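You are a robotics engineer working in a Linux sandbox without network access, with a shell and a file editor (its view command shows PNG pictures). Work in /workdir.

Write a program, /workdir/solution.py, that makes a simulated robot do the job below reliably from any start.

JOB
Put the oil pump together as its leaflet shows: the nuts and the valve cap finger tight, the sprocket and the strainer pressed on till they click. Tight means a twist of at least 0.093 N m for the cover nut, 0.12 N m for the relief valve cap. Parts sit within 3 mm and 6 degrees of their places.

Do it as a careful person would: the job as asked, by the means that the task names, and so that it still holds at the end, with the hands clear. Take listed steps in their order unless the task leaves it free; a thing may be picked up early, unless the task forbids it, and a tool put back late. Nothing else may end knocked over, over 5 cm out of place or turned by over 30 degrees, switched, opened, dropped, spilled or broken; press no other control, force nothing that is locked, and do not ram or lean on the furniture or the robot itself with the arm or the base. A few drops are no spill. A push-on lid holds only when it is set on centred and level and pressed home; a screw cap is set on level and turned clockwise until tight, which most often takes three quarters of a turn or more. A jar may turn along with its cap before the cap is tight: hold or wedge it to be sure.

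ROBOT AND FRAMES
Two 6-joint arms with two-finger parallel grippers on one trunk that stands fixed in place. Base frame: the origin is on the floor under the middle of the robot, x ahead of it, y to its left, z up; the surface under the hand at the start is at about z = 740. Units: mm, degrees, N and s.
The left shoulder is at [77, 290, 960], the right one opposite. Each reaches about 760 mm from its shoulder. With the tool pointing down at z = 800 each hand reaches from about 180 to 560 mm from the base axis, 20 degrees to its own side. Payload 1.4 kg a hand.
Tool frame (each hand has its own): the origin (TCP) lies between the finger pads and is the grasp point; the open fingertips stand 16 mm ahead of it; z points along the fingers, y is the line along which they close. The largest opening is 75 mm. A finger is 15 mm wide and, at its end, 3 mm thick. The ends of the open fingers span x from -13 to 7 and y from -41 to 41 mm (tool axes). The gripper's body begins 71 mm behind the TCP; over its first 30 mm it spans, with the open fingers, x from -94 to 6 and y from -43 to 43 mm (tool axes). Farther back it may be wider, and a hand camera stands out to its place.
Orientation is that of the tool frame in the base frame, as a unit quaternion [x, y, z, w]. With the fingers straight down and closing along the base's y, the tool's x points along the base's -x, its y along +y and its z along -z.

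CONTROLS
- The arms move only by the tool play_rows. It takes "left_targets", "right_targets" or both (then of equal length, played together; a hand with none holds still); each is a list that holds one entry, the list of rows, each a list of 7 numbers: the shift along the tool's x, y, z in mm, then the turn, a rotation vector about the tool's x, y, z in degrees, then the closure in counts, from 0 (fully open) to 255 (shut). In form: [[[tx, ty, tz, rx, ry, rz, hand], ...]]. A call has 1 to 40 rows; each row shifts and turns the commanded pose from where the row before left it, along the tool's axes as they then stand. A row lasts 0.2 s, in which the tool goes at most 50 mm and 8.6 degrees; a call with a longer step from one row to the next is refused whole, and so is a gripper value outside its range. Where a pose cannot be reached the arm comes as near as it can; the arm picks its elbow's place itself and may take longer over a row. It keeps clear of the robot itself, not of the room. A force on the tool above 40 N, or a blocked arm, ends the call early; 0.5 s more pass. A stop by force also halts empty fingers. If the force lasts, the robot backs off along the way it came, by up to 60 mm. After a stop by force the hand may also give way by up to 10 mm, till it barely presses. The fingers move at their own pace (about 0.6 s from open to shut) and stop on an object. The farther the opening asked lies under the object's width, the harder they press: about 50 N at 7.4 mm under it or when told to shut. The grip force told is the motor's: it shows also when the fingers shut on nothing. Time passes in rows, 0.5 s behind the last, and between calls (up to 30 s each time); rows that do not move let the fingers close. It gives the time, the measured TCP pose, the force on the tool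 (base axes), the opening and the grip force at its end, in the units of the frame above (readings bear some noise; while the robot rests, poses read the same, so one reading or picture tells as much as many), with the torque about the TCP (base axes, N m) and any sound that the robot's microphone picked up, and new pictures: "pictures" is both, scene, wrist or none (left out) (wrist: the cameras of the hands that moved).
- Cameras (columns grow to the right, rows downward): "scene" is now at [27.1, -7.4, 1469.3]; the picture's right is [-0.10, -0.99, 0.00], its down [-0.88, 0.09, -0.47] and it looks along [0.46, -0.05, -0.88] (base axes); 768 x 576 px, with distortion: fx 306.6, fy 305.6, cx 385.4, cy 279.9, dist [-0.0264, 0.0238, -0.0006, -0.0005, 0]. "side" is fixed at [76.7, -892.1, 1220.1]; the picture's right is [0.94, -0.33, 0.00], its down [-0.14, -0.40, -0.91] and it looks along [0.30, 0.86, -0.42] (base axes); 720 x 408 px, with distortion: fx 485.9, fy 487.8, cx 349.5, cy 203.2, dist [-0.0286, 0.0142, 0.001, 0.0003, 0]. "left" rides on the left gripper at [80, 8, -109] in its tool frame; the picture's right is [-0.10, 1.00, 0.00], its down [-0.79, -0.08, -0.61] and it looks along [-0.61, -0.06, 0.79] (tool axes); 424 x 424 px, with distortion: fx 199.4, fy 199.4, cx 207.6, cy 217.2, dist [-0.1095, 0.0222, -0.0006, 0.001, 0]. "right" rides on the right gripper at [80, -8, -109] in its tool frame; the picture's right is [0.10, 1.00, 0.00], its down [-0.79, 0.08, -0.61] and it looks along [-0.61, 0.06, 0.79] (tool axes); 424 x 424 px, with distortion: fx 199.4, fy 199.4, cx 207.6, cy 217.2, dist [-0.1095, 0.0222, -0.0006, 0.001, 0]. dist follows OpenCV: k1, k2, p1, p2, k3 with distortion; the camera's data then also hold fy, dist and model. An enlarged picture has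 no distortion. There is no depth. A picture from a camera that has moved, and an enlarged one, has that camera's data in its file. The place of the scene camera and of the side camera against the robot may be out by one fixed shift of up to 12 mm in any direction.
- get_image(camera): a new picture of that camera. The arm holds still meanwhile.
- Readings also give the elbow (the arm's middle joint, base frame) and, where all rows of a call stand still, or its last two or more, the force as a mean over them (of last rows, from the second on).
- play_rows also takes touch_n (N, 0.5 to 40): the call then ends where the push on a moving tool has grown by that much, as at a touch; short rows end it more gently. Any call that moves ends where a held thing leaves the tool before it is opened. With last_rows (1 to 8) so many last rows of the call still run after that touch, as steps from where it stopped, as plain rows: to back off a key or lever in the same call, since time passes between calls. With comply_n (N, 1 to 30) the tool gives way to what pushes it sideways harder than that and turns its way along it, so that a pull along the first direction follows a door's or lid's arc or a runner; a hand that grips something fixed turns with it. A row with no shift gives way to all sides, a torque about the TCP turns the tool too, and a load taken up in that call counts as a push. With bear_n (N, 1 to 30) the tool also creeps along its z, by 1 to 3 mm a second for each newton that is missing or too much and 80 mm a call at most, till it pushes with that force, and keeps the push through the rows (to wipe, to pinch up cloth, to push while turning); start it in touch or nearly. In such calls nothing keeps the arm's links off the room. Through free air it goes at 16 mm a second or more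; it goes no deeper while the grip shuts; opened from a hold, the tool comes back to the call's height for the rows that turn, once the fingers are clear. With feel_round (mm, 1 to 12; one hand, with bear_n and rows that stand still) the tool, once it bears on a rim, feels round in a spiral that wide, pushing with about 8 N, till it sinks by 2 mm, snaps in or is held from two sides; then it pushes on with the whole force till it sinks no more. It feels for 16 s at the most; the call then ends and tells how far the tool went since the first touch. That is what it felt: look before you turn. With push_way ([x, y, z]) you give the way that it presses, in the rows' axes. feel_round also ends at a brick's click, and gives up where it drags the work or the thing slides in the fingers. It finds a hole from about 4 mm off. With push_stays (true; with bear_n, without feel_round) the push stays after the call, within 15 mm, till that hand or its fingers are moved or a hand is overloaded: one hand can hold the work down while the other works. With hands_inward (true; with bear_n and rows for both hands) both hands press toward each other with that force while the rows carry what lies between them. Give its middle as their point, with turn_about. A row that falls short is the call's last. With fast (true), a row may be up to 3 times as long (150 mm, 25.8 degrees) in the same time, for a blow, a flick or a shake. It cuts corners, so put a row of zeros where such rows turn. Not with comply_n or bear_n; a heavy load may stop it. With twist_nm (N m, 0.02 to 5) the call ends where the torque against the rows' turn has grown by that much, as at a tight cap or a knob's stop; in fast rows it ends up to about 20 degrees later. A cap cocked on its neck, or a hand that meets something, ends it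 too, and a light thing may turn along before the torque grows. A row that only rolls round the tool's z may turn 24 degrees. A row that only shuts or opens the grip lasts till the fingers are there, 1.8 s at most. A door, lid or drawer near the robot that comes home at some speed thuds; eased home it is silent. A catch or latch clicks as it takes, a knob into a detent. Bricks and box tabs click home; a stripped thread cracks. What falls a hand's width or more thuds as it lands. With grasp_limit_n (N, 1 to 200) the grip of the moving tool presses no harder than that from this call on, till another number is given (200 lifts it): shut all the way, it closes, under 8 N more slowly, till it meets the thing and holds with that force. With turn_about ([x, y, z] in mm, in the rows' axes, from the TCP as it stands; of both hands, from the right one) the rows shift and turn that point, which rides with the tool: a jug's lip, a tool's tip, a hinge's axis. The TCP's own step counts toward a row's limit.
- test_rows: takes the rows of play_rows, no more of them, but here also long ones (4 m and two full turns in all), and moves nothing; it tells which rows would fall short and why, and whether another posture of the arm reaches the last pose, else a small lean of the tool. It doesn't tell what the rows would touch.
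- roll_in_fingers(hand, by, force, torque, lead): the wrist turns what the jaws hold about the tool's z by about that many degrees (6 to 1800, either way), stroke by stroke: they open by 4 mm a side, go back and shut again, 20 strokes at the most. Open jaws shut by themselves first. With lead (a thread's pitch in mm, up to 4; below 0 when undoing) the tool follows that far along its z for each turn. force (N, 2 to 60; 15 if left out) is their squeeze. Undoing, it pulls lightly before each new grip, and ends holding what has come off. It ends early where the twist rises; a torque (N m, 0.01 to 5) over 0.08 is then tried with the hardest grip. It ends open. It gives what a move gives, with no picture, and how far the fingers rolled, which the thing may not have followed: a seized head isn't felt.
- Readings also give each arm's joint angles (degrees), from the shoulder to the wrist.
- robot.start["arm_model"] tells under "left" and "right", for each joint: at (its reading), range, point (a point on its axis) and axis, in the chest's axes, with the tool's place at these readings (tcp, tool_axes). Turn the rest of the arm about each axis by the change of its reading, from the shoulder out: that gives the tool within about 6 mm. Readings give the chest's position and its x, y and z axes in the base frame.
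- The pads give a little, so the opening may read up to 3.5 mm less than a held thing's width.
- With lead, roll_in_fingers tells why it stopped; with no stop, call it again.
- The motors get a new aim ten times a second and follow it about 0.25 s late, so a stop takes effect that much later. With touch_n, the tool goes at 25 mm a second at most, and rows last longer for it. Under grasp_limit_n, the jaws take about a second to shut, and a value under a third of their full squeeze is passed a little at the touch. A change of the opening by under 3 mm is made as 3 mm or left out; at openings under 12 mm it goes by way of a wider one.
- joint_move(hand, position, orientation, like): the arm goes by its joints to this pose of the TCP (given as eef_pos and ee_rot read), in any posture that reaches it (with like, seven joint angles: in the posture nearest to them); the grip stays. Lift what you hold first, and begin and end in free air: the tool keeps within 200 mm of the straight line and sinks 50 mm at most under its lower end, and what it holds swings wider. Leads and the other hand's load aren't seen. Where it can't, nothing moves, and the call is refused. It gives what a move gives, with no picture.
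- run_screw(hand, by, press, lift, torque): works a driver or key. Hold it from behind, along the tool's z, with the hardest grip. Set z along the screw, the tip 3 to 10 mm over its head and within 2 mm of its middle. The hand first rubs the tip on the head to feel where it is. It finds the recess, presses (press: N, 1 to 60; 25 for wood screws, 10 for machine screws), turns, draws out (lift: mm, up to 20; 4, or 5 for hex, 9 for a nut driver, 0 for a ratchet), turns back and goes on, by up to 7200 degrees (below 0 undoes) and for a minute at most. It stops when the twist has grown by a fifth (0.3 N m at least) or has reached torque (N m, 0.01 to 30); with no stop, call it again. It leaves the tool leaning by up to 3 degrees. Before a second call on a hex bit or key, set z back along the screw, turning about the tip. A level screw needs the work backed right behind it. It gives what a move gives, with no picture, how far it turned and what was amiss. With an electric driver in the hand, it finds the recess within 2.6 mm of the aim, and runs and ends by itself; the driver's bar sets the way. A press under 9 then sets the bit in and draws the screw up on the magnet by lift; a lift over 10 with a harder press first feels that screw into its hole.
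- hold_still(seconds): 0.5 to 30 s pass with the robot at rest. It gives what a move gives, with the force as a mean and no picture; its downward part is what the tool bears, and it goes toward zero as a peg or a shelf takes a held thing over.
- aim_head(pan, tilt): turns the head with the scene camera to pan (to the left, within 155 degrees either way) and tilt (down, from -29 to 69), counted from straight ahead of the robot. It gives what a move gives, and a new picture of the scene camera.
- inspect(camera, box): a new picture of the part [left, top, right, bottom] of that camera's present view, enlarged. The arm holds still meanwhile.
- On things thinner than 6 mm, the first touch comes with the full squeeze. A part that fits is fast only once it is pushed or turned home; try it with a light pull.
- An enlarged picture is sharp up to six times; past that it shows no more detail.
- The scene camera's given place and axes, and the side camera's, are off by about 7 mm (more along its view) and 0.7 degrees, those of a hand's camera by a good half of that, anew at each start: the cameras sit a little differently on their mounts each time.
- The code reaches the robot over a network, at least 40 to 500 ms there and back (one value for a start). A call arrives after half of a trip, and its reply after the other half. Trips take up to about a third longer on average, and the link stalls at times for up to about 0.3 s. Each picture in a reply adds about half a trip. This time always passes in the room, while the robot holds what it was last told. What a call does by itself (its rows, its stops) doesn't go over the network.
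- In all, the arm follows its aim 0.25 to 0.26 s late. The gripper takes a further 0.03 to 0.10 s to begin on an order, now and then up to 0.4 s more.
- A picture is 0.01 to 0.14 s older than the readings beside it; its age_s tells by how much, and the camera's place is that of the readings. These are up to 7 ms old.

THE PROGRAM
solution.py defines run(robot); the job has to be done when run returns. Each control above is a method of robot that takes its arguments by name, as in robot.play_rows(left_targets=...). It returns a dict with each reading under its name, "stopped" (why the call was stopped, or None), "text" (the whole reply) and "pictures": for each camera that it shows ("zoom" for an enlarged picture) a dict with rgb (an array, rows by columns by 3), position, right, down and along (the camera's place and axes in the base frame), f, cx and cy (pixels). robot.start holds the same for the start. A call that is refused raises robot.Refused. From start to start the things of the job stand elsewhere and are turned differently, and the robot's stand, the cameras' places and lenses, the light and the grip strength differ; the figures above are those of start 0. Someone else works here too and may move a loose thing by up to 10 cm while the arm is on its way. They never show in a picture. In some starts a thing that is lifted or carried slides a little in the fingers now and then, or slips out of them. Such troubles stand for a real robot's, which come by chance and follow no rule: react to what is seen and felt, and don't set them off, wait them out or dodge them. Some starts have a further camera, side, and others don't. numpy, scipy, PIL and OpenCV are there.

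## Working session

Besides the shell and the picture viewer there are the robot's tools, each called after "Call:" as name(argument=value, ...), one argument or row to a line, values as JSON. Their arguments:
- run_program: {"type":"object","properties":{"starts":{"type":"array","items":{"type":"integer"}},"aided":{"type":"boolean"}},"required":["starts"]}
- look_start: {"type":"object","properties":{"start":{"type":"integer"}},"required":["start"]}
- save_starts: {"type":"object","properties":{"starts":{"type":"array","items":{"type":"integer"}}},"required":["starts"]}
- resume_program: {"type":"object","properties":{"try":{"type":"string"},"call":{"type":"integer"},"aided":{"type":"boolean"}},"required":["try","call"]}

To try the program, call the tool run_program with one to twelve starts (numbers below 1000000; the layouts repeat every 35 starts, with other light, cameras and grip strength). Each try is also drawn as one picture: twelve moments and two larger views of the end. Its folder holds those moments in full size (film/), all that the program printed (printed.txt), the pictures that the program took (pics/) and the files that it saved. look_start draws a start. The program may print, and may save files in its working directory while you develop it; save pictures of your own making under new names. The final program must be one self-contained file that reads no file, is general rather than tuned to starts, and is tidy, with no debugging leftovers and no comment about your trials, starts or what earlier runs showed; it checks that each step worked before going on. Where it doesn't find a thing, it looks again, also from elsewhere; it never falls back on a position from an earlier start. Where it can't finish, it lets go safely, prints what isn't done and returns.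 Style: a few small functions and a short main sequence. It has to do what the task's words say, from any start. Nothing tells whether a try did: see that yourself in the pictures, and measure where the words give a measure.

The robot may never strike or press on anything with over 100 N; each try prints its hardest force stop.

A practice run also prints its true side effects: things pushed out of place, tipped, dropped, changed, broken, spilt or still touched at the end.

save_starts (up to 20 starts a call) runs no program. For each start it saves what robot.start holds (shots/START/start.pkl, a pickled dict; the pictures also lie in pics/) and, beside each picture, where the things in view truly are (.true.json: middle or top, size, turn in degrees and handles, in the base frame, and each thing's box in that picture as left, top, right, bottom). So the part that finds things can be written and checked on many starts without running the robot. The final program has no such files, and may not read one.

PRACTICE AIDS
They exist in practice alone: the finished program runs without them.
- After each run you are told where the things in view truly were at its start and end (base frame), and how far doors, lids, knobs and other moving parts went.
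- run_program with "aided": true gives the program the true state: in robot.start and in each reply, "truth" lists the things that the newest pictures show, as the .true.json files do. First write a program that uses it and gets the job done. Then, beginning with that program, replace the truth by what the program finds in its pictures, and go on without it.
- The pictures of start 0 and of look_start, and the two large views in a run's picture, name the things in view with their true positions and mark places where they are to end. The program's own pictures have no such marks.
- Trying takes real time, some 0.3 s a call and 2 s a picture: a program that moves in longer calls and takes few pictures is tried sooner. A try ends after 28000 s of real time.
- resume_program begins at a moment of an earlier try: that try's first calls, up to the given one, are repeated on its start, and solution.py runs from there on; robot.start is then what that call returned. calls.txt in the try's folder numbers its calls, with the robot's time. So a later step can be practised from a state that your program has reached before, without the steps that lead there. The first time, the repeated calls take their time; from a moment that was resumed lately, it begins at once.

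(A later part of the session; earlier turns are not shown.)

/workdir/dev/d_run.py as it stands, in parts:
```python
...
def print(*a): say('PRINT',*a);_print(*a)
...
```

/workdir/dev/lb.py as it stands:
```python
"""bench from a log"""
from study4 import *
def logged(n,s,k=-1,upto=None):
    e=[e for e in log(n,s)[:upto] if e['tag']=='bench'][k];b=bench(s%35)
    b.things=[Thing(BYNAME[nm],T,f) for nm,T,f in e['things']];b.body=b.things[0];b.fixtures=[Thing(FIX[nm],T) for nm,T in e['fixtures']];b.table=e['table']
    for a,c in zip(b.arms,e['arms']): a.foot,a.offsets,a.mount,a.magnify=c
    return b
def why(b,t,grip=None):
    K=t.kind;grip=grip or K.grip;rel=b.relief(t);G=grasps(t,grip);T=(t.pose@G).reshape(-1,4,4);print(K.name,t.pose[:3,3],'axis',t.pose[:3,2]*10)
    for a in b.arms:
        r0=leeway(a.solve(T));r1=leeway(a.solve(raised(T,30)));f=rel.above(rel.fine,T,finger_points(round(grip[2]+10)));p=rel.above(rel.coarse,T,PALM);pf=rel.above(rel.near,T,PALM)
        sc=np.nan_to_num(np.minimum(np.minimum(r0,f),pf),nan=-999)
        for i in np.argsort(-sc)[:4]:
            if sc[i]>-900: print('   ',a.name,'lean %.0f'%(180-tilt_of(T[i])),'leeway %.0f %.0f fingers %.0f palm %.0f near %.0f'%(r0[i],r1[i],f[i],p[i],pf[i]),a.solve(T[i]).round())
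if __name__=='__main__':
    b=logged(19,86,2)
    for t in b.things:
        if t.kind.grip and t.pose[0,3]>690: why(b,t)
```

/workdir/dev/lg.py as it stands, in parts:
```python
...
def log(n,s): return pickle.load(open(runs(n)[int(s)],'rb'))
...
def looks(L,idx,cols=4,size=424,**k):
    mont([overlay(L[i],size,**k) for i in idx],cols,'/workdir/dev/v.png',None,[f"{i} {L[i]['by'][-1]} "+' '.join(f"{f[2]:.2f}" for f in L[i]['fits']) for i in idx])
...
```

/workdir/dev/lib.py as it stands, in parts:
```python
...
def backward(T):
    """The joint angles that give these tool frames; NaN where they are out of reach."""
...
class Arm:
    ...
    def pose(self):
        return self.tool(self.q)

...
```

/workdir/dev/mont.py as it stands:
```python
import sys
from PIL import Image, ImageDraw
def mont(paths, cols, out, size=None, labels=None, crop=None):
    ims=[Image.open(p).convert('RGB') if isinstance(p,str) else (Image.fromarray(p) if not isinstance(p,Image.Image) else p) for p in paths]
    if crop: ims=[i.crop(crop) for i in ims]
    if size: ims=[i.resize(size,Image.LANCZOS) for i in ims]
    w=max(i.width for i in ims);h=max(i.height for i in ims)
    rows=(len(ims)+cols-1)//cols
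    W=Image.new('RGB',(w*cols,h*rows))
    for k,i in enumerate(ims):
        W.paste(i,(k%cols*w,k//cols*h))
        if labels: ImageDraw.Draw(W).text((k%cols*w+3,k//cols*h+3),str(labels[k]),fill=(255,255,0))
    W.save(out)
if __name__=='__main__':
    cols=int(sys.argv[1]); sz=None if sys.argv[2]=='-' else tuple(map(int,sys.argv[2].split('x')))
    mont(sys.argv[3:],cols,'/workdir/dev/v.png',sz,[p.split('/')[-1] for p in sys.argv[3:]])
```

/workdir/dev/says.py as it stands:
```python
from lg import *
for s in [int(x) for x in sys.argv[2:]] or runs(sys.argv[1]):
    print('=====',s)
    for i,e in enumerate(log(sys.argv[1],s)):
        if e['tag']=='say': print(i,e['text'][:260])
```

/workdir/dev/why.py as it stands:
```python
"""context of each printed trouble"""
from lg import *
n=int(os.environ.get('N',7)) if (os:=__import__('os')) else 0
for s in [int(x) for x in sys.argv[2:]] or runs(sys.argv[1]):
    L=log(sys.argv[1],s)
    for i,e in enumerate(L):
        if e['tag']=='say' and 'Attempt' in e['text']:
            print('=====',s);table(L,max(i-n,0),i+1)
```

```bash
cd /workdir/dev; export OPENBLAS_NUM_THREADS=1; for r in 019 020 021; do python3 says.py $r | grep " cal " | awk '{print $2, $0}' | sed -E 's/.*(left|right) cal.*foot (\[[^]]*\]).*/\1 \2/' | paste - - | head -12 | tr '\n' ';'; done; echo; python3 - <<'E'
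from lb import *
for run,s in (21,51),(19,86):
    b=logged(run,s,-1);print([a.foot[:3,3] for a in b.arms])
    for t in b.things:
        if t.kind.grip and t.pose[0,3]>690: why(b,t)
E
```

```text
left [-7.9 10.4  1.4]	right [20.1  9.5  0.4];left [-1.6 -4.9 -1.3]	right [-10.7  -5.9   0.7];left [23.4  5.8 -0.1]	right [21.3  6.4 -0.9];left [7.3 7.4 3.3]	right [-0.6 12.8  2.9];left [ 16.8 -11.4   0.6]	right [29.9 -6.7  3.1];left [-8.8  6.   3.5]	right [5.  8.4 1.6];left [23.7  6.8 -0. ]	right [12.1 13.1  4.5];left [17.6 -3.   1.6]	right [24.7 -2.7  3.9];left [-35.3   1.5   2.1]	right [-1.  -4.8  1.6];left [ 7.2 -2.2  2.2]	right [26.   0.8  0.4];left [2.5 1.8 1.7]	right [15.9 -0.   1.1];left [-7.7 10.5  1.8]	right [20.3  9.8  0.8];left [ 3.2 12.4 -0.3]	right [-12.   16.8   1.3];left [ 9.7 -0.1  1.2]	right [-23.4  -4.8   3.1];left [-5.8 -1.5  1.1]	right [-0.7  2.8  1.8];left [ 6.2 -0.3  3. ]	right [ 4.  -0.9  3.1];left [-3.4 -5.6  1.9]	right [17.2 -2.4  1.4];left [15.7  7.6 -2.2]	right [ 5.5 12.5  0.5];left [24.  13.   1.5]	right [35.2 10.3  0.7];left [25.2 -2.3 -1. ]	right [19.1 -3.9  0.5];left [ 16.9 -11.2   1. ]	right [30.  -6.4  2.7];left [-8.1  6.8  3.5]	right [5.  8.4 1.1];left [8.2 1.3 3.1]	right [17.4  3.4  0. ];left [-29.2 -12.3   3.6]	right [  3.5 -18.    2.9];left [ 5.5  0.7 -0.8]	right [ 1.7 -2.   1.2];left [-7.2  1.4  1.6]	right [18.2  7.3 -0.4];left [24.6 -2.5 -0.6]	right [19.4 -3.2  0.8];left [-8.1  2.   2.9]	right [ 0.7 -0.6  0.7];left [-28.6  12.9   2. ]	right [15.3  9.6  2.4];left [ 6.4 -0.6  1.5]	right [16.7 -0.4  3.9];left [21.  -7.8  1.8]	right [11.8 -9.7  1.3];left [-16.7  -0.7   3.2]	right [-2.2  0.8  4.3];left [-10.4 -13.6   2.5]	right [ -0.3 -11.7   1.1];
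[array([ 30.8, 287.7, 963.6]), array([  63.5, -318. ,  962.9])]
spring [ 705.4 -181.   739.8] axis [ 0.  0. 10.]
    right lean 46 leeway 20 19 fingers 16 palm -19 near 10 [ 10.  72.  48.  15. -11. -14.]
    right lean 42 leeway 8 5 fingers 16 palm -9 near 15 [ 10.  77.  36.  26. -10. -15.]
    right lean 46 leeway 7 5 fingers 16 palm -3 near 8 [  8.  78.  35.  26. -22. -28.]
    right lean 52 leeway 33 33 fingers 16 palm -34 near 2 [ 10.  68.  61.   0. -12. -13.]
nut [ 733.7 -301.7  740.1] axis [ 0.  0. 10.]
    right lean 46 leeway 12 12 fingers 5 palm -4 near 7 [ 1. 77. 40. 16. -3. -7.]
    right lean 46 leeway 2 1 fingers 5 palm -4 near -4 [ -1.  82.  30.  24. -15. -20.]
    right lean 46 leeway -5 -7 fingers 5 palm -4 near 7 [ 6. 85. 23. 29. 21. 18.]
    right lean 52 leeway 27 27 fingers 5 palm -19 near -7 [ 1. 72. 55.  1. -4. -6.]
idler gear [727.8  84.7 739.3] axis [-0.  0. 10.]
    left lean 43 leeway -67 -67 fingers -5 palm -12 near -12 [ -16.   84.   38.   21.    1. -181.]
[array([ 24.7, 301.5, 962.1]), array([  59. , -304.8,  961.6])]
spring [ 700.4 -164.7  739.7] axis [ 0.  0. 10.]
    right lean 46 leeway 16 15 fingers 16 palm -3 near 8 [  9.  74.  44.  19. -17. -21.]
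    right lean 42 leeway 0 -4 fingers 16 palm 0 near 14 [  9.  80.  28.  32. -15. -22.]
    right lean 52 leeway 14 13 fingers 16 palm -10 near -8 [  6.  76.  42.  19. -31. -33.]
    right lean 42 leeway 11 9 fingers 16 palm -9 near -9 [12. 75. 39. 23. -4. -9.]
nut [ 728.7 -285.2  740.2] axis [ 0. -0. 10.]
    right lean 46 leeway 13 12 fingers 5 palm -3 near 7 [ 1. 77. 41. 16. -3. -7.]
    right lean 46 leeway 4 2 fingers 5 palm -3 near -3 [ -1.  81.  32.  23. -15. -20.]
    right lean 46 leeway -5 -7 fingers 5 palm -3 near 7 [ 6. 85. 23. 29. 22. 18.]
    right lean 52 leeway 18 18 fingers 5 palm -24 near -7 [ 7. 76. 46. 10. 24. 16.]
idler gear [723.6  98.2 742.6] axis [-0. -0. 10.]
    left lean 43 leeway -67 -67 fingers -2 palm -9 near -9 [ -16.   84.   37.   22.    1. -181.]
```

```bash
cd /workdir/dev; export OPENBLAS_NUM_THREADS=1; N=12 python3 why.py 021 64 116 | sed 's/np.float64//g' | cut -c1-175; N=5 python3 why.py 021 65 | cut -c1-150;  python3 says.py 021 61 | grep -v "stroke\|seen\|push" | awk '$1>230' | cut -c1-130 | head -70
```

```text
===== 64
346 r feed/slide/slide [480.9  32.1 819.7] err [-0.7  0.   3.7] F [0.9 0.1 2.5] Mz 0.02 w 12.1  
347 r feed/slide/slide [480.9  32.1 819.8] err [-0.7  0.1  0.1] F [1.5 1.3 3.2] Mz 0.0 w 12.1  
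348 r feed/slide/slide [481.1  31.6 819.8] err [-0.5 -0.4  0. ] F [-0.1  0.2  2.8] Mz 0.0 w 12.1  
349 r feed/slide/slide [481.   31.6 819.6] err [-0.6 -0.4 -0.2] F [-1.4 -1.7  1.5] Mz 0.05 w 12.1  
350 r feed/slide/slide [481.1  31.8 819.8] err [-0.5 -0.2  0.2] F [-0.9 -0.4  2.5] Mz 0.04 w 12.1  
351   fed [-0.6 -0.2  5.3] over 6: at [-46.7  31.5  68.1] tilt 0.3 yaw 101 F [-0.9, -0.4, 2.5] Mz 0.04 w 12.1 lag 7.1  
352 r nsert/start_thread/swing [483.   30.1 819.1] F [-3.1 -3.3  2. ] Mz -0.01 w 12.1  
353   started [ 1.  -0.1  4.6]: at [-46.6  33.2  67.4] tilt 0.5 yaw -18 F [-3.1, -3.3, 2.0] Mz -0.01 w 12.1 lag 8.6  
354 r ount/put_in/release/ease [483.4  30.6 820.6] F [2.  3.1 1.4] Mz -0.02 w 12.1  
355 r put_in/release/open_to [482.2  30.  818.4] F [1.3 0.8 0.1] Mz 0.01 w 23.0  
356 r rise/slide/slide [482.4  30.5 850. ] err [0.2 0.5 1.6] F [-2.1 -2.4 -1. ] Mz -0.01 w 23.0  
357 LOOK sight_body [('oil pump body', 0.29, '[ 4.9  3.2  1.8  0.5 -1.   1.1]')]
358 PRINT Attempt 1 at the nut: the pump body is not seen.
===== 64
351   fed [-0.6 -0.2  5.3] over 6: at [-46.7  31.5  68.1] tilt 0.3 yaw 101 F [-0.9, -0.4, 2.5] Mz 0.04 w 12.1 lag 7.1  
352 r nsert/start_thread/swing [483.   30.1 819.1] F [-3.1 -3.3  2. ] Mz -0.01 w 12.1  
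353   started [ 1.  -0.1  4.6]: at [-46.6  33.2  67.4] tilt 0.5 yaw -18 F [-3.1, -3.3, 2.0] Mz -0.01 w 12.1 lag 8.6  
354 r ount/put_in/release/ease [483.4  30.6 820.6] F [2.  3.1 1.4] Mz -0.02 w 12.1  
355 r put_in/release/open_to [482.2  30.  818.4] F [1.3 0.8 0.1] Mz 0.01 w 23.0  
356 r rise/slide/slide [482.4  30.5 850. ] err [0.2 0.5 1.6] F [-2.1 -2.4 -1. ] Mz -0.01 w 23.0  
357 LOOK sight_body [('oil pump body', 0.29, '[ 4.9  3.2  1.8  0.5 -1.   1.1]')]
358 PRINT Attempt 1 at the nut: the pump body is not seen.
359 r fill/clear_hands/ease [483.2  31.4 852.7] F [-1.9 -2.3 -0.8] Mz -0.04 w 23.0  
360 r fill/clear_hands/open_to [481.7  30.1 850.7] F [-4.5 -3.3 -0.5] Mz 0.01 w 32.9  
361 r rise/slide/slide [500.5  63.  870.7] err [28.  24.8 -7.4] F [-1.7 -2.8 -0.8] Mz -0.01 w 32.9  
362 r survey/park/travel [473.8  39.5 877.8] F [ 3.2  2.1 -0.6] Mz -0.01 w 32.9  
363 PRINT Attempt 2 at the nut: the right arm did not arrive: it was held up.
===== 116
1005 r move/park/travel [ 174.1 -383.8 1013.3] F [0.3 0.1 0.3] Mz 0.05 w 23.8  
1006 l overlook/move/travel [532.3 126.7 848.8] F [-1.5  0.4  0.1] Mz 0.01 w 75.1  
1007 LOOK in_bore []
1008 >> valve cap t 1741.5
1009 l overlook/move/travel [409.5 -66.4 801.6] F [-0.5  0.2  0.2] Mz 0.03 w 75.1  
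1010 LOOK examine [('relief valve cap', -0.09, '[ 0.  0.  0. -0.  0.  0.]')]
1011   recognised valve cap -0.09 [406.4 -73.3 754.9] tilt 102 low 738.9
1012 l overlook/move/travel [417.  -60.3 809.6] F [ 2.5 -3.1  0.5] Mz -0.03 w 75.1  
1013 LOOK examine [('relief valve cap', -0.09, '[ 0. -0.  0.  0. -0.  0.]')]
1014   recognised valve cap -0.09 [460.7 -90.  745.3] tilt 46 low 740.1
1015   moved by [0. 0. 0.] False
1017 PRINT Attempt 1 at the valve cap: the valve cap is not where it was.
===== 65
683 r approach/slide/slide [ 574.7 -297.1  759.3] err [-0.   0.4  0.1] F [-0.8 -0.2  0.9] Mz 0.0 w 34.3  
684 r take/clasp/open_to [ 574.6 -297.3  758.9] F [ 1.1 -0.2  1.5] Mz -0.01 w 20.8  
685 r rise/slide/slide [ 570.8 -297.4  778.4] err [ -3.8  -0.1 -10.4] F [ 0.9 -0.4 -1.8] Mz 0.0 w 20.8  
686 LOOK regard [('relief valve cap', 0.72, '[ 2.6 -0.3 -3.1 -0.1 -0.4 -0.2]')]
687 r hover/move/travel [ 526.8 -130.7  861.1] F [-0.4 -0.1  0.4] Mz 0.01 w 0.0 stopped in row 10 (right hand): the held thing left the tool; the comm
688 PRINT Attempt 1 at the valve cap: the right arm did not arrive: stopped in row 10 (right hand): the held thing left the tool; the commanded pose i
===== 61
306 >> nut t 575.7
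320   recognised nut 1.28 [ 198.  -397.2  740.3] tilt 0 low 740.5
323   recognised nut 1.42 [ 198.9 -397.   741.5] tilt 0 low 741.7
324   moved by [0.9 0.1 1.3] True
328   recognised nut 1.48 [ 198.6 -397.2  740.7] tilt 0 low 740.9
329   moved by [-0.3 -0.2 -0.8] True
331 plan nut right final=True grip 4.5 tilt 0>0 cost 9.3 lean 16>16 q [-26.  25. 140.  31.   5. -21.] [ 26.  14. 131.  36.  15. -8
335 PRINT Attempt 1 at the nut: the nut is not where it was.
346 survey 7 parts ['strainer 75']
347 >> nut t 651.9
353   recognised nut 0.19 [ 669.5 -181.   759.1] tilt 0 low 759.3
362   recognised nut 1.03 [ 198.9 -396.6  740.1] tilt 0 low 740.3
365   recognised nut 1.41 [ 199.  -396.9  741. ] tilt 0 low 741.2
366   moved by [ 0.1 -0.3  0.9] True
370   recognised nut 1.43 [ 198.7 -397.2  741.4] tilt 0 low 741.6
371   moved by [-0.3 -0.3  0.4] True
373 plan nut right final=True grip 4.5 tilt 0>0 cost 10.4 lean 8>8 q [-27.  17. 147.  23.   3. -27.] [ 21.  14. 127.  39.   7. -82
393   fed [ 0.1 -0.3  6.5] over 6: at [-46.8  29.4  67. ] tilt 0.6 yaw 151 F [-0.4, 0.9, 8.4] Mz 0.02 w 11.9 lag 10.9  
395   started [-0.1 -0.3  6.6]: at [-46.9  29.3  67. ] tilt 1.2 yaw -15 F [-1.8, 1.2, 0.5] Mz 0.08 w 12.1 lag 0.0 stopped in row 2
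507 >> nut t 964.4
513   recognised nut 0.16 [ 668.7 -181.   758.9] tilt 0 low 759.1
542   recognised nut 0.50 [ 125.1 -702.9  740.2] tilt 0 low 740.4
553   recognised nut 0.39 [ 667.4 -180.8  757.7] tilt 0 low 757.9
556   recognised nut 0.36 [ 592.1 -671.6  740. ] tilt 0 low 740.2
563   recognised nut 0.25 [ 740.7 -723.2  740. ] tilt 0 low 740.2
566 PRINT Attempt 1 at the nut: the nut is not found.
577 survey 8 parts ['strainer 75']
578 >> nut t 1150.3
583   recognised nut 0.32 [ 664.8 -178.2  767.4] tilt 98 low 758.5
628   recognised nut 0.28 [ 613.9 -654.4  740. ] tilt 0 low 740.2
635   recognised nut -0.15 [ 941.2 -723.5  740. ] tilt 0 low 740.2
638 PRINT Attempt 2 at the nut: the nut is not found.
649 survey 8 parts ['strainer 75']
650 >> nut t 1370.6
669   recognised nut 0.46 [ 221.5 -623.4  748.5] tilt 104 low 738.3
686   recognised nut 0.56 [ 135.1 -701.8  747.9] tilt 91 low 739.1
697   recognised nut 0.45 [ 670.1 -186.2  765. ] tilt 87 low 756.2
700   recognised nut 0.27 [ 616.3 -662.8  740. ] tilt 0 low 740.2
701   recognised nut -0.36 [ 626.2 -588.9  740. ] tilt 0 low 740.2
710 PRINT Attempt 3 at the nut: the nut is not found.
721 survey 8 parts ['strainer 75']
722 >> nut t 1577.5
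727   recognised nut 0.43 [ 669.3 -181.1  758.6] tilt 0 low 758.8
730   recognised nut 0.45 [ 213.1 -611.5  740.2] tilt 0 low 740.4
762 PRINT Attempt 4 at the nut: the nut is not found.
773 survey 8 parts ['strainer 75']
774 >> nut t 1763.7
809   recognised nut 0.44 [ 135.9 -701.9  748.3] tilt 97 low 739.4
822   recognised nut -0.11 [ 640.9 -722.7  740. ] tilt 0 low 740.2
831   recognised nut -0.45 [ 505.3 -684.2  740. ] tilt 0 low 740.2
832 PRINT Attempt 5 at the nut: the nut is not found.
843 survey 8 parts ['strainer 75']
844 >> nut t 1965.8
880   recognised nut 0.45 [ 126.3 -704.4  740. ] tilt 0 low 740.2
893   recognised nut -0.08 [ 666.7 -712.1  740. ] tilt 0 low 740.2
902 PRINT Attempt 6 at the nut: the nut is not found.
913 survey 8 parts ['strainer 75']
914 >> nut t 2184.0
919   recognised nut 0.14 [ 669.4 -181.5  759. ] tilt 0 low 759.2
922   recognised nut 0.73 [ 130.5 -704.1  749.3] tilt 99 low 740.4
925   recognised nut 0.58 [ 118.3 -728.5  749.4] tilt 101 low 739.8
928   recognised nut 0.50 [ 138.9 -701.8  749.2] tilt 97 low 740.3
929   moved by [0. 0. 0.] False
969   recognised nut -0.05 [ 635.8 -702.4  740. ] tilt 0 low 740.2
978 PRINT Attempt 7 at the nut: the nut is not found.
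989 survey 8 parts ['strainer 75']
990 >> nut t 2389.7
1023   recognised nut 1.60 [  74.5 -735.8  740.6] tilt 0 low 740.8
1024   recognised nut 0.59 [ 125.2 -704.4  748.7] tilt 97 low 739.8
```

```bash
cd /workdir/dev; export OPENBLAS_NUM_THREADS=1; python3 lg.py t 021 64 352 378 | cut -c1-170; python3 - <<'E'
from lg import *
L=log(21,64)
for i in range(352,364):
    e=L[i]
    if e['tag']=='move': print(i,e['q'],backward(e['aim']) if 'aim' in e else '',e['text'].split('head pan')[1][-250:].replace('\n',' | '), [l for l in e['text'].split('\n') if 'right_joint' in l])
L=log(21,61);idx=[i for i,e in enumerate(L) if e['tag']=='look' and 507<i<566];print(idx)
looks(L,[334]+idx+[1022],7,270)
b=[e for e in L[:566] if e['tag']=='bench'][-1];print(cv2.approxPolyDP(b['table'],15,True)[:,0].tolist())
E
```

```text
352 r nsert/start_thread/swing [483.   30.1 819.1] F [-3.1 -3.3  2. ] Mz -0.01 w 12.1  
353   started [ 1.  -0.1  4.6]: at [-46.6  33.2  67.4] tilt 0.5 yaw -18 F [-3.1, -3.3, 2.0] Mz -0.01 w 12.1 lag 8.6  
354 r ount/put_in/release/ease [483.4  30.6 820.6] F [2.  3.1 1.4] Mz -0.02 w 12.1  
355 r put_in/release/open_to [482.2  30.  818.4] F [1.3 0.8 0.1] Mz 0.01 w 23.0  
356 r rise/slide/slide [482.4  30.5 850. ] err [0.2 0.5 1.6] F [-2.1 -2.4 -1. ] Mz -0.01 w 23.0  
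357 LOOK sight_body [('oil pump body', 0.29, '[ 4.9  3.2  1.8  0.5 -1.   1.1]')]
358 PRINT Attempt 1 at the nut: the pump body is not seen.
359 r fill/clear_hands/ease [483.2  31.4 852.7] F [-1.9 -2.3 -0.8] Mz -0.04 w 23.0  
360 r fill/clear_hands/open_to [481.7  30.1 850.7] F [-4.5 -3.3 -0.5] Mz 0.01 w 32.9  
361 r rise/slide/slide [500.5  63.  870.7] err [28.  24.8 -7.4] F [-1.7 -2.8 -0.8] Mz -0.01 w 32.9  
362 r survey/park/travel [473.8  39.5 877.8] F [ 3.2  2.1 -0.6] Mz -0.01 w 32.9  
363 PRINT Attempt 2 at the nut: the right arm did not arrive: it was held up.
364 r fill/clear_hands/ease [480.5  42.3 880.9] F [ 0.4  0.9 -0.4] Mz -0.04 w 32.9  
365 r fill/clear_hands/open_to [479.2  44.  880.1] F [-1.5 -2.4 -0.1] Mz 0.0 w 43.0  
366 r survey/park/travel [ 169.8 -374.1 1013.2] F [ 1.3 -0.4  1.2] Mz -0.02 w 43.0  
367 l prepare/survey/survey [  58.9  477.3 1017.8] F [ 0.6 -1.  -0.6] Mz 0.05 w 74.5  
368 r prepare/survey/survey [  95.3 -414.2 1013.6] F [ 0.5 -0.7  0.1] Mz -0.04 w 43.0  
370 l survey/park/travel [ 163.6  424.5 1018.9] F [0.6 0.  1.6] Mz -0.03 w 74.5  
371 r survey/park/travel [ 168.6 -371.7 1010.9] F [-0.8 -0.7 -0.5] Mz 0.0 w 43.0  
373 survey 11 parts ['strainer 75']
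374 >> nut t 704.0
375 l overlook/move/travel [458.7  47.6 861. ] F [ 0.1 -0.4  0.5] Mz 0.03 w 74.5  
376 LOOK sight_body [('oil pump body', 0.69, '[-0.5 -0.2 -0.9 -0.  -0.2 -0.1]')]
377 LOOK settle [('cover nut', 0.66, '[ 0.1  0.4  8.1 -0.   0.1 -0.8]')]
352 [41.7 64.  40.  69.8 23.6 87.9] [41.6 65.6 38.9 69.8 23.6 89.5] , tilt: [0.0, 60.0] ['right_joint angles: [41.7, 64.1, 0.0, 39.8, 69.9, 113.6, 87.9]']
354 [41.7 64.2 39.3 70.2 23.7 87.8]  , tilt: [0.0, 60.0] ['right_joint angles: [41.7, 64.0, 0.0, 39.8, 69.9, 113.6, 87.8]']
355 [41.7 63.7 40.7 69.4 23.6 87.8] [41.7 64.  40.  69.8 23.6 87.9] , tilt: [0.0, 60.0] ['right_joint angles: [41.7, 63.9, 0.0, 40.4, 69.6, 113.6, 87.8]']
356 [41.8 63.7 33.5 76.3 23.7 87.9] [41.6 64.7 31.9 77.2 23.6 87.9] , tilt: [0.0, 60.0] ['right_joint angles: [41.7, 63.6, 0.0, 33.8, 76.1, 113.6, 87.8]']
359 [41.8 64.1 32.2 77.  23.6 87.9]  , tilt: [0.0, 60.0] ['right_joint angles: [41.7, 63.9, 0.0, 32.6, 76.8, 113.6, 87.8]']
360 [41.7 63.5 33.9 76.2 23.6 87.8] [41.8 63.7 33.5 76.3 23.7 87.9] , tilt: [0.0, 60.0] ['right_joint angles: [41.8, 63.4, 0.0, 34.0, 76.1, 113.6, 87.8]']
361 [43.  69.3 18.4 78.8 23.6 89.2] [43.2 68.  18.8 87.4 23.8 89.4] , tilt: [0.0, 60.0] ['right_joint angles: [43.0, 68.7, 0.0, 19.8, 78.0, 113.6, 89.2]']
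362 [43.1 62.5 29.6 80.5 23.6 89.1] [-40. -22. 112.  86.   0.  -0.] , tilt: [0.0, 60.0] ['right_joint angles: [43.1, 62.4, 0.0, 29.7, 80.5, 113.6, 89.1]']
[510, 512, 515, 517, 519, 521, 523, 525, 527, 529, 531, 534, 537, 539, 541, 544, 546, 548, 550, 552, 555, 558, 560, 562, 565]
[[317.982421875, -855.3046875], [207.23391723632812, -491.7308044433594], [208.27365112304688, -218.33750915527344], [573.9917602539062, 131.3304901123047], [855.4134521484375, -149.18392944335938], [852.6724853515625, -576.866455078125], [403.865478515625, -854.4385986328125]]
```

View /workdir/dev/v.png

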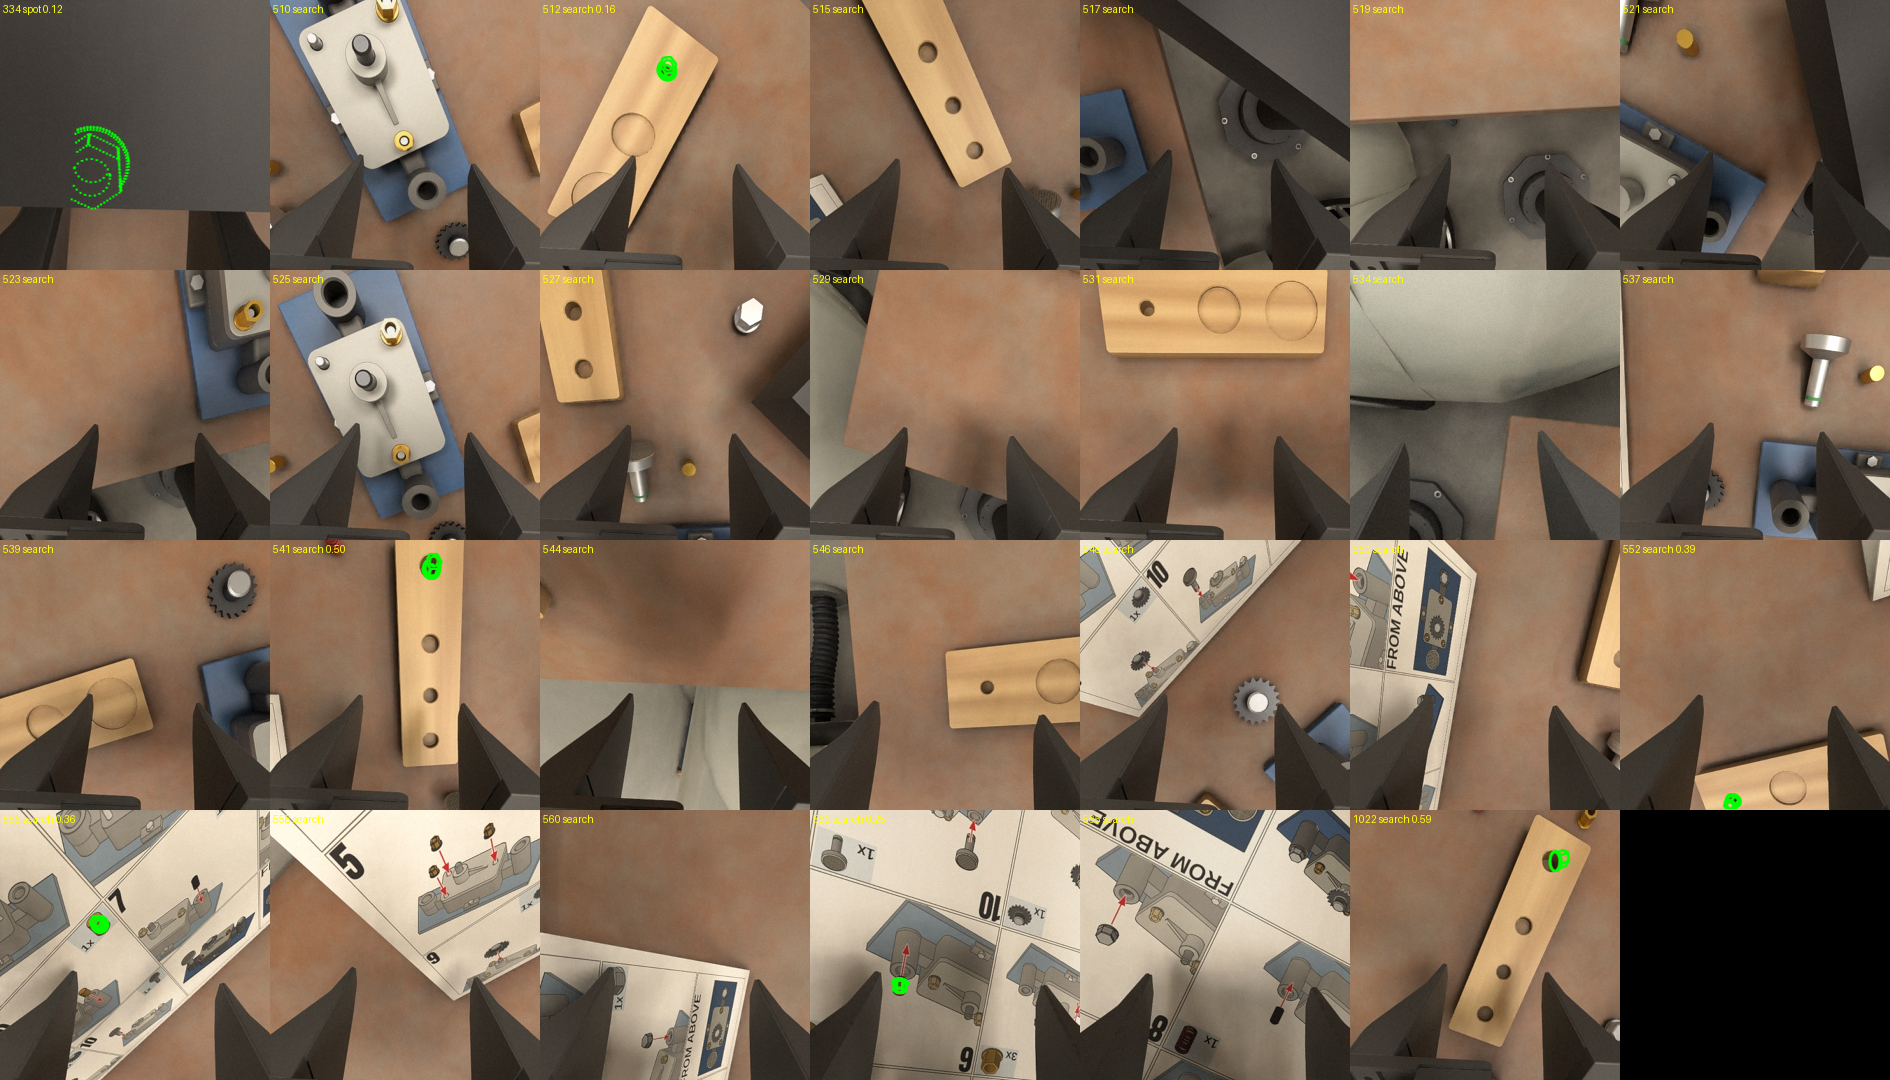

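```bash
cd /workdir; wc -l src/*.py; cat src/40_arm.py
```

```text
   86 src/10_geom.py
  125 src/20_shapes.py
  105 src/25_parts.py
  209 src/30_view.py
  210 src/40_arm.py
  186 src/50_plan.py
  162 src/55_find.py
   75 src/60_calibrate.py
  550 src/70_skills.py
   53 src/90_main.py
 1761 total
# ---------------------------------------------------------------- arms

LINKS = [(2, (20, 0, 0)), (1, (0, 0, 264)), (1, (-60, 0, 245)), (1, (0, 0, 74)), (0, (0, 0, 0)), (2, (44, 0, 166.3))]
LOWEST, HIGHEST = np.array([-140, -80, 28, -86, -84, -114]), np.array([140, 112, 168, 86, 84, 114])
STIFFNESS = np.array([1400, 1400, 1400, 175, 175, 175])  # N mm per degree
OPEN = 75
PINCH = np.array([0, 0, 10.0])
FINGER = np.array([(-52, -75, 22), (-20, -31, 9), (2, -15.5, 4.5), (15, -4.5, 3)])
PADS = Shape(wires=[np.array(wire) * (1, side, 1) for side in (1, -1) for wire in (
    [(6.1, 37.5, 14.6), (-4.7, 37.5, 14.6), (-15.5, 37.5, 3.3), (-29.8, 37.5, -18.7)],
    [(6.4, 39.9, 14.1), (8.1, 42.6, -8.7)])], step=0.7)


def forward(q):
    """The tool's frame, from the arm's foot, at these joint angles."""
    T = np.eye(4)
    for angle, (axis, link) in zip(np.moveaxis(np.asarray(q, float), -1, 0), LINKS):
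        T = T @ spin(axis, angle) @ frame(link)
    return T


def backward(T):
    """The joint angles that give these tool frames; NaN where they are out of reach."""
    wrist = T[..., :3, 3] - T[..., :3, :3] @ LINKS[5][1]
    yaw = np.degrees(np.arctan2(wrist[..., 1], wrist[..., 0]))
    M = spin(2, -yaw) @ T
    pitch = np.arctan2(M[..., 0, 2], M[..., 2, 2]) % (2 * np.pi)
    sway, roll = -np.arcsin(M[..., 1, 2].clip(-1, 1)), np.arctan2(M[..., 1, 0], M[..., 1, 1])
    x = np.hypot(wrist[..., 0], wrist[..., 1]) - 20 - 74 * np.sin(pitch)
    z = wrist[..., 2] - 74 * np.cos(pitch)
    upper, fore = 264, np.hypot(60, 245)
    cosine = (x * x + z * z - upper ** 2 - fore ** 2) / (2 * upper * fore)
    bend = np.arccos(np.where(abs(cosine) <= 1, cosine, np.nan))
    shoulder = np.arctan2(x, z) - np.arctan2(fore * np.sin(bend), upper + fore * np.cos(bend))
    elbow = bend + np.arctan2(60, 245)
    return np.stack([yaw, *np.degrees([shoulder, elbow, pitch - shoulder - elbow, sway, roll])], -1)


def camera_room(q):
    """How many mm the hand's camera has to spare beside the arm's own foot."""
    x, y, z = np.moveaxis(forward(q)[..., :3, :] @ (80, 0, -109, 1), -1, 0)
    return np.sqrt(x * x + y * y + np.maximum(z, 0) ** 2) - 102


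def leeway(q):
    """About how many degrees the joints keep from where they cannot go; negative or NaN beyond that."""
    return np.minimum(np.minimum(q - LOWEST, HIGHEST - q).min(-1), camera_room(q) / 3)


def finger_section(z):
    """How far back a finger reaches and how thick it is at this z of the tool frame."""
    return np.interp(z, FINGER[:, 0], FINGER[:, 1]), np.interp(z, FINGER[:, 0], FINGER[:, 2])


def fingers(width):
    """The fingers at an opening, as prisms in the tool frame."""
    levels = (-52, -30, -15, -4, 4, 10, 16)
    return [Prism(z0, z1, box(back, 7.5, *sorted((side * width / 2, side * (width / 2 + thick)))))
            for z0, z1 in zip(levels, levels[1:]) for back, thick in [finger_section(z0)] for side in (1, -1)]


@cache
def finger_points(width):
    return np.array([(x, side * (width / 2 + y), z) for z in (15, 12, 9, 5, 1, -4, -10, -17, -25, -34, -43, -52)
                     for back, thick in [finger_section(z)] for x in np.linspace(back, 7, 2 + int((7 - back) / 6))
                     for y in (0, thick) for side in (1, -1)])


def block_points(x0, x1, half, z0, z1):
    axes = [np.linspace(a, b, 2 + int((b - a) / 22)) for a, b in ((x0, x1), (-half, half), (z0, z1))]
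    return np.array([p for p in product(*axes) if p[0] in (x0, x1) or abs(p[1]) == half or p[2] == z1])


PALM = np.vstack([block_points(-96, 8, 48, -100, -62), block_points(-90, -5, 42, -240, -110),
                  block_points(66, 96, 20, -135, -100), block_points(10, 50, 12, -155, -125)])
SIGHT = np.linspace((12, 0, -8), (80, 0, -109), 15)  # along the camera's line of sight to the jaws


def eased(corners):
    """The tool's frames, a row apart, on a way through joint angles that slows down at each of them."""
    path = []
    for a, b in zip(corners, corners[1:]):
        fine = forward(np.linspace(a, b, 9))
        steps = np.array([twist(inv(A) @ B) for A, B in zip(fine, fine[1:])])
        count = int(np.ceil(8 * 1.25 * max(norm(steps[:, :3], axis=1).max() / 40, norm(steps[:, 3:], axis=1).max() / 8)))
        u = np.linspace(0, 1, count + 1)[1:, None]
        path.extend(forward(a + (b - a) * (u + u * u * (3 - 2 * u)) / 2))
    return path


class Arm:
    """One arm.  Its pose is where the tool truly is: the readings, corrected by calibration."""

    def __init__(self, robot, name):
        self.robot, self.name, self.side = robot, name, 1 if name == "left" else -1
        self.lens = robot.start["pictures"][name]
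        self.stand = self.foot = frame((60, 300 * self.side, 960))
        axes = np.c_[(-0.0976 * self.side, 0.9952, 0), (-0.787, -0.0772 * self.side, -0.612),
                     (-0.609, -0.0597 * self.side, 0.791)]
        self.mount = self.bracket = frame((80.1, 7.85 * self.side, -109.2), Rotation.from_matrix(axes).as_matrix())
        self.offsets, self.magnify, self.closure = np.zeros(6), 1.0, 0
        self.parking = np.array([40.0 * self.side, -22, 112, 86, 0, 0])
        self.load, self.clicked, self.calibrated = None, False, False
        self.note(robot.start)
        self.aim = forward(self.q)

    def note(self, reply):
        turn = Rotation.from_quat(reply[f"{self.name}_ee_rot"]).as_matrix()
        self.q = backward(inv(self.stand) @ frame(reply[f"{self.name}_eef_pos"], turn))
        self.width, self.stopped = reply[f"{self.name}_grip_width"], reply["stopped"]
        self.clicked |= any(sound in str(reply.get("heard")) for sound in ("snap", "click"))

    def tool(self, q):
        return self.foot @ forward(q + self.offsets)

    def solve(self, T):
        return backward(inv(self.foot) @ T) - self.offsets

    @property
    def pose(self):
        return self.tool(self.q)

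    @property
    def lag(self):
        """How far the tool stays above its command: a measure of how hard it rests on something."""
        return apply(forward(self.q), PINCH)[2] - apply(self.aim, PINCH)[2]

    def play(self, frames=(), rest=1, **options):
        """Takes the commanded pose through frames, given from the arm's stand, a row each."""
        frames = [self.aim, *self.reachable(frames)]
        rows = [twist(inv(a) @ b) for a, b in zip(frames, frames[1:])] + [np.zeros(6)] * rest
        for first in range(0, len(rows), 40):
            targets = [[*map(float, row), self.closure] for row in rows[first:first + 40]]
            self.note(self.robot.play_rows(**{f"{self.name}_targets": [targets]}, **options))
            if self.stopped:
                break
        self.aim = forward(self.q) if self.stopped else frames[-1]

    def reachable(self, solution):
        if not np.isfinite(solution).all():
            raise Trouble(f"the {self.name} arm cannot reach that far")
        return solution

    def slide(self, T, step=8.0, point=PINCH):
        """Moves the command by the way from where the tool is to a pose, which also makes up for
        friction and load.  point is the place in the tool frame that matters most."""
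        want, now = forward(self.reachable(self.solve(T))), forward(self.q)
        shift = apply(want, point) - apply(now, point)
        turn = twist(want @ inv(now))[3:]
        turn *= norm(turn) > 0.7
        count = 2 + int(max(norm(shift) / step, norm(turn) / 5))
        self.play([frame(u * shift) @ turned_about(self.aim, apply(self.aim, point), u * turn)
                   for u in np.arange(1, count + 1) / count])

    def rise(self, height):
        """Lifts the tool; where that is out of reach, an empty one is drawn back along its fingers."""
        up = raised(self.pose, height)
        self.slide(up if self.load or leeway(self.solve(up)) > 0 else self.pose @ frame((0, 0, -height)))

    def approach(self, stations, point=PINCH):
        """Takes the tool through poses; each makes up for what the one before missed."""
        for T in stations:
            self.slide(T, point=point)
            if self.stopped:
                break

    def wiggle(self, radius, turn):
        """Circles the command round where it is, turning it to and fro."""
        u = np.linspace(0, 1, 33)[1:]
        self.play([frame(size * radius * np.array([np.cos(a), np.sin(a), 0]))
                   @ turned_about(self.aim, apply(self.aim, PINCH), (0, 0, size * turn * np.sin(a / 2)))
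                   for a, size in zip(8 * np.pi * u, np.sin(np.pi * u))])

    def swing(self, axis, angle, sink=0, **options):
        """Turns the tool about the upright line through a point."""
        now, shares = forward(self.q), np.linspace(0, 1, int(abs(angle) / 8) + 2)[1:]
        frames = forward(self.solve(np.array([turned_about(self.pose, axis, (0, 0, angle * u)) for u in shares])))
        frames[:, :3, :3] = self.aim[:3, :3] @ now[:3, :3].T @ frames[:, :3, :3]
        frames[:, :3, 3] += self.aim[:3, 3] - now[:3, 3] - sink * UP
        self.play(frames, **options)

    def push(self, T, point, force):
        """Pushes straight down with a point of the tool that is held up at the pose T: each joint
        is commanded beyond that pose by as much as it gives under the force."""
        q = self.solve(T)
        levers = (self.tool(q + 0.01 * np.eye(6)) - self.tool(q))[:, 2] @ (*point, 1) / np.radians(0.01)
        way = twist(inv(self.aim) @ forward(np.clip(q - force * levers / STIFFNESS, LOWEST, HIGHEST)))
        shares = np.linspace(0, 1, 4 + int(norm(way) / 6))[1:]
        self.play([self.aim @ frame(u * way[:3], u * way[3:]) for u in shares], rest=3)

    def ease(self):
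        """Ends any push: the arm is sent to where it is."""
        T = self.stand @ forward(self.q)
        self.note(self.robot.joint_move(hand=self.name, position=T[:3, 3].tolist(),
                                        orientation=Rotation.from_matrix(T[:3, :3]).as_quat().tolist()))
        self.aim = inv(self.stand) @ T

    def open_to(self, width, **options):
        self.closure = int(np.clip(round(255 * (1 - width / OPEN)), 0, 255))
        self.play(**options)

    def look(self, point, span, screens=()):
        """An enlarged view from the hand's camera that covers span mm about a point."""
        wide = View(self.lens, self.pose @ self.mount)
        picture = self.robot.inspect(camera=self.name, box=wide.box(point, max(span * wide.scale(point), 71)))
        view = View(picture["pictures"]["zoom"], wide.camera, [(fingers(self.width), self.pose), *screens])
        view.focal *= self.magnify
        return view
```

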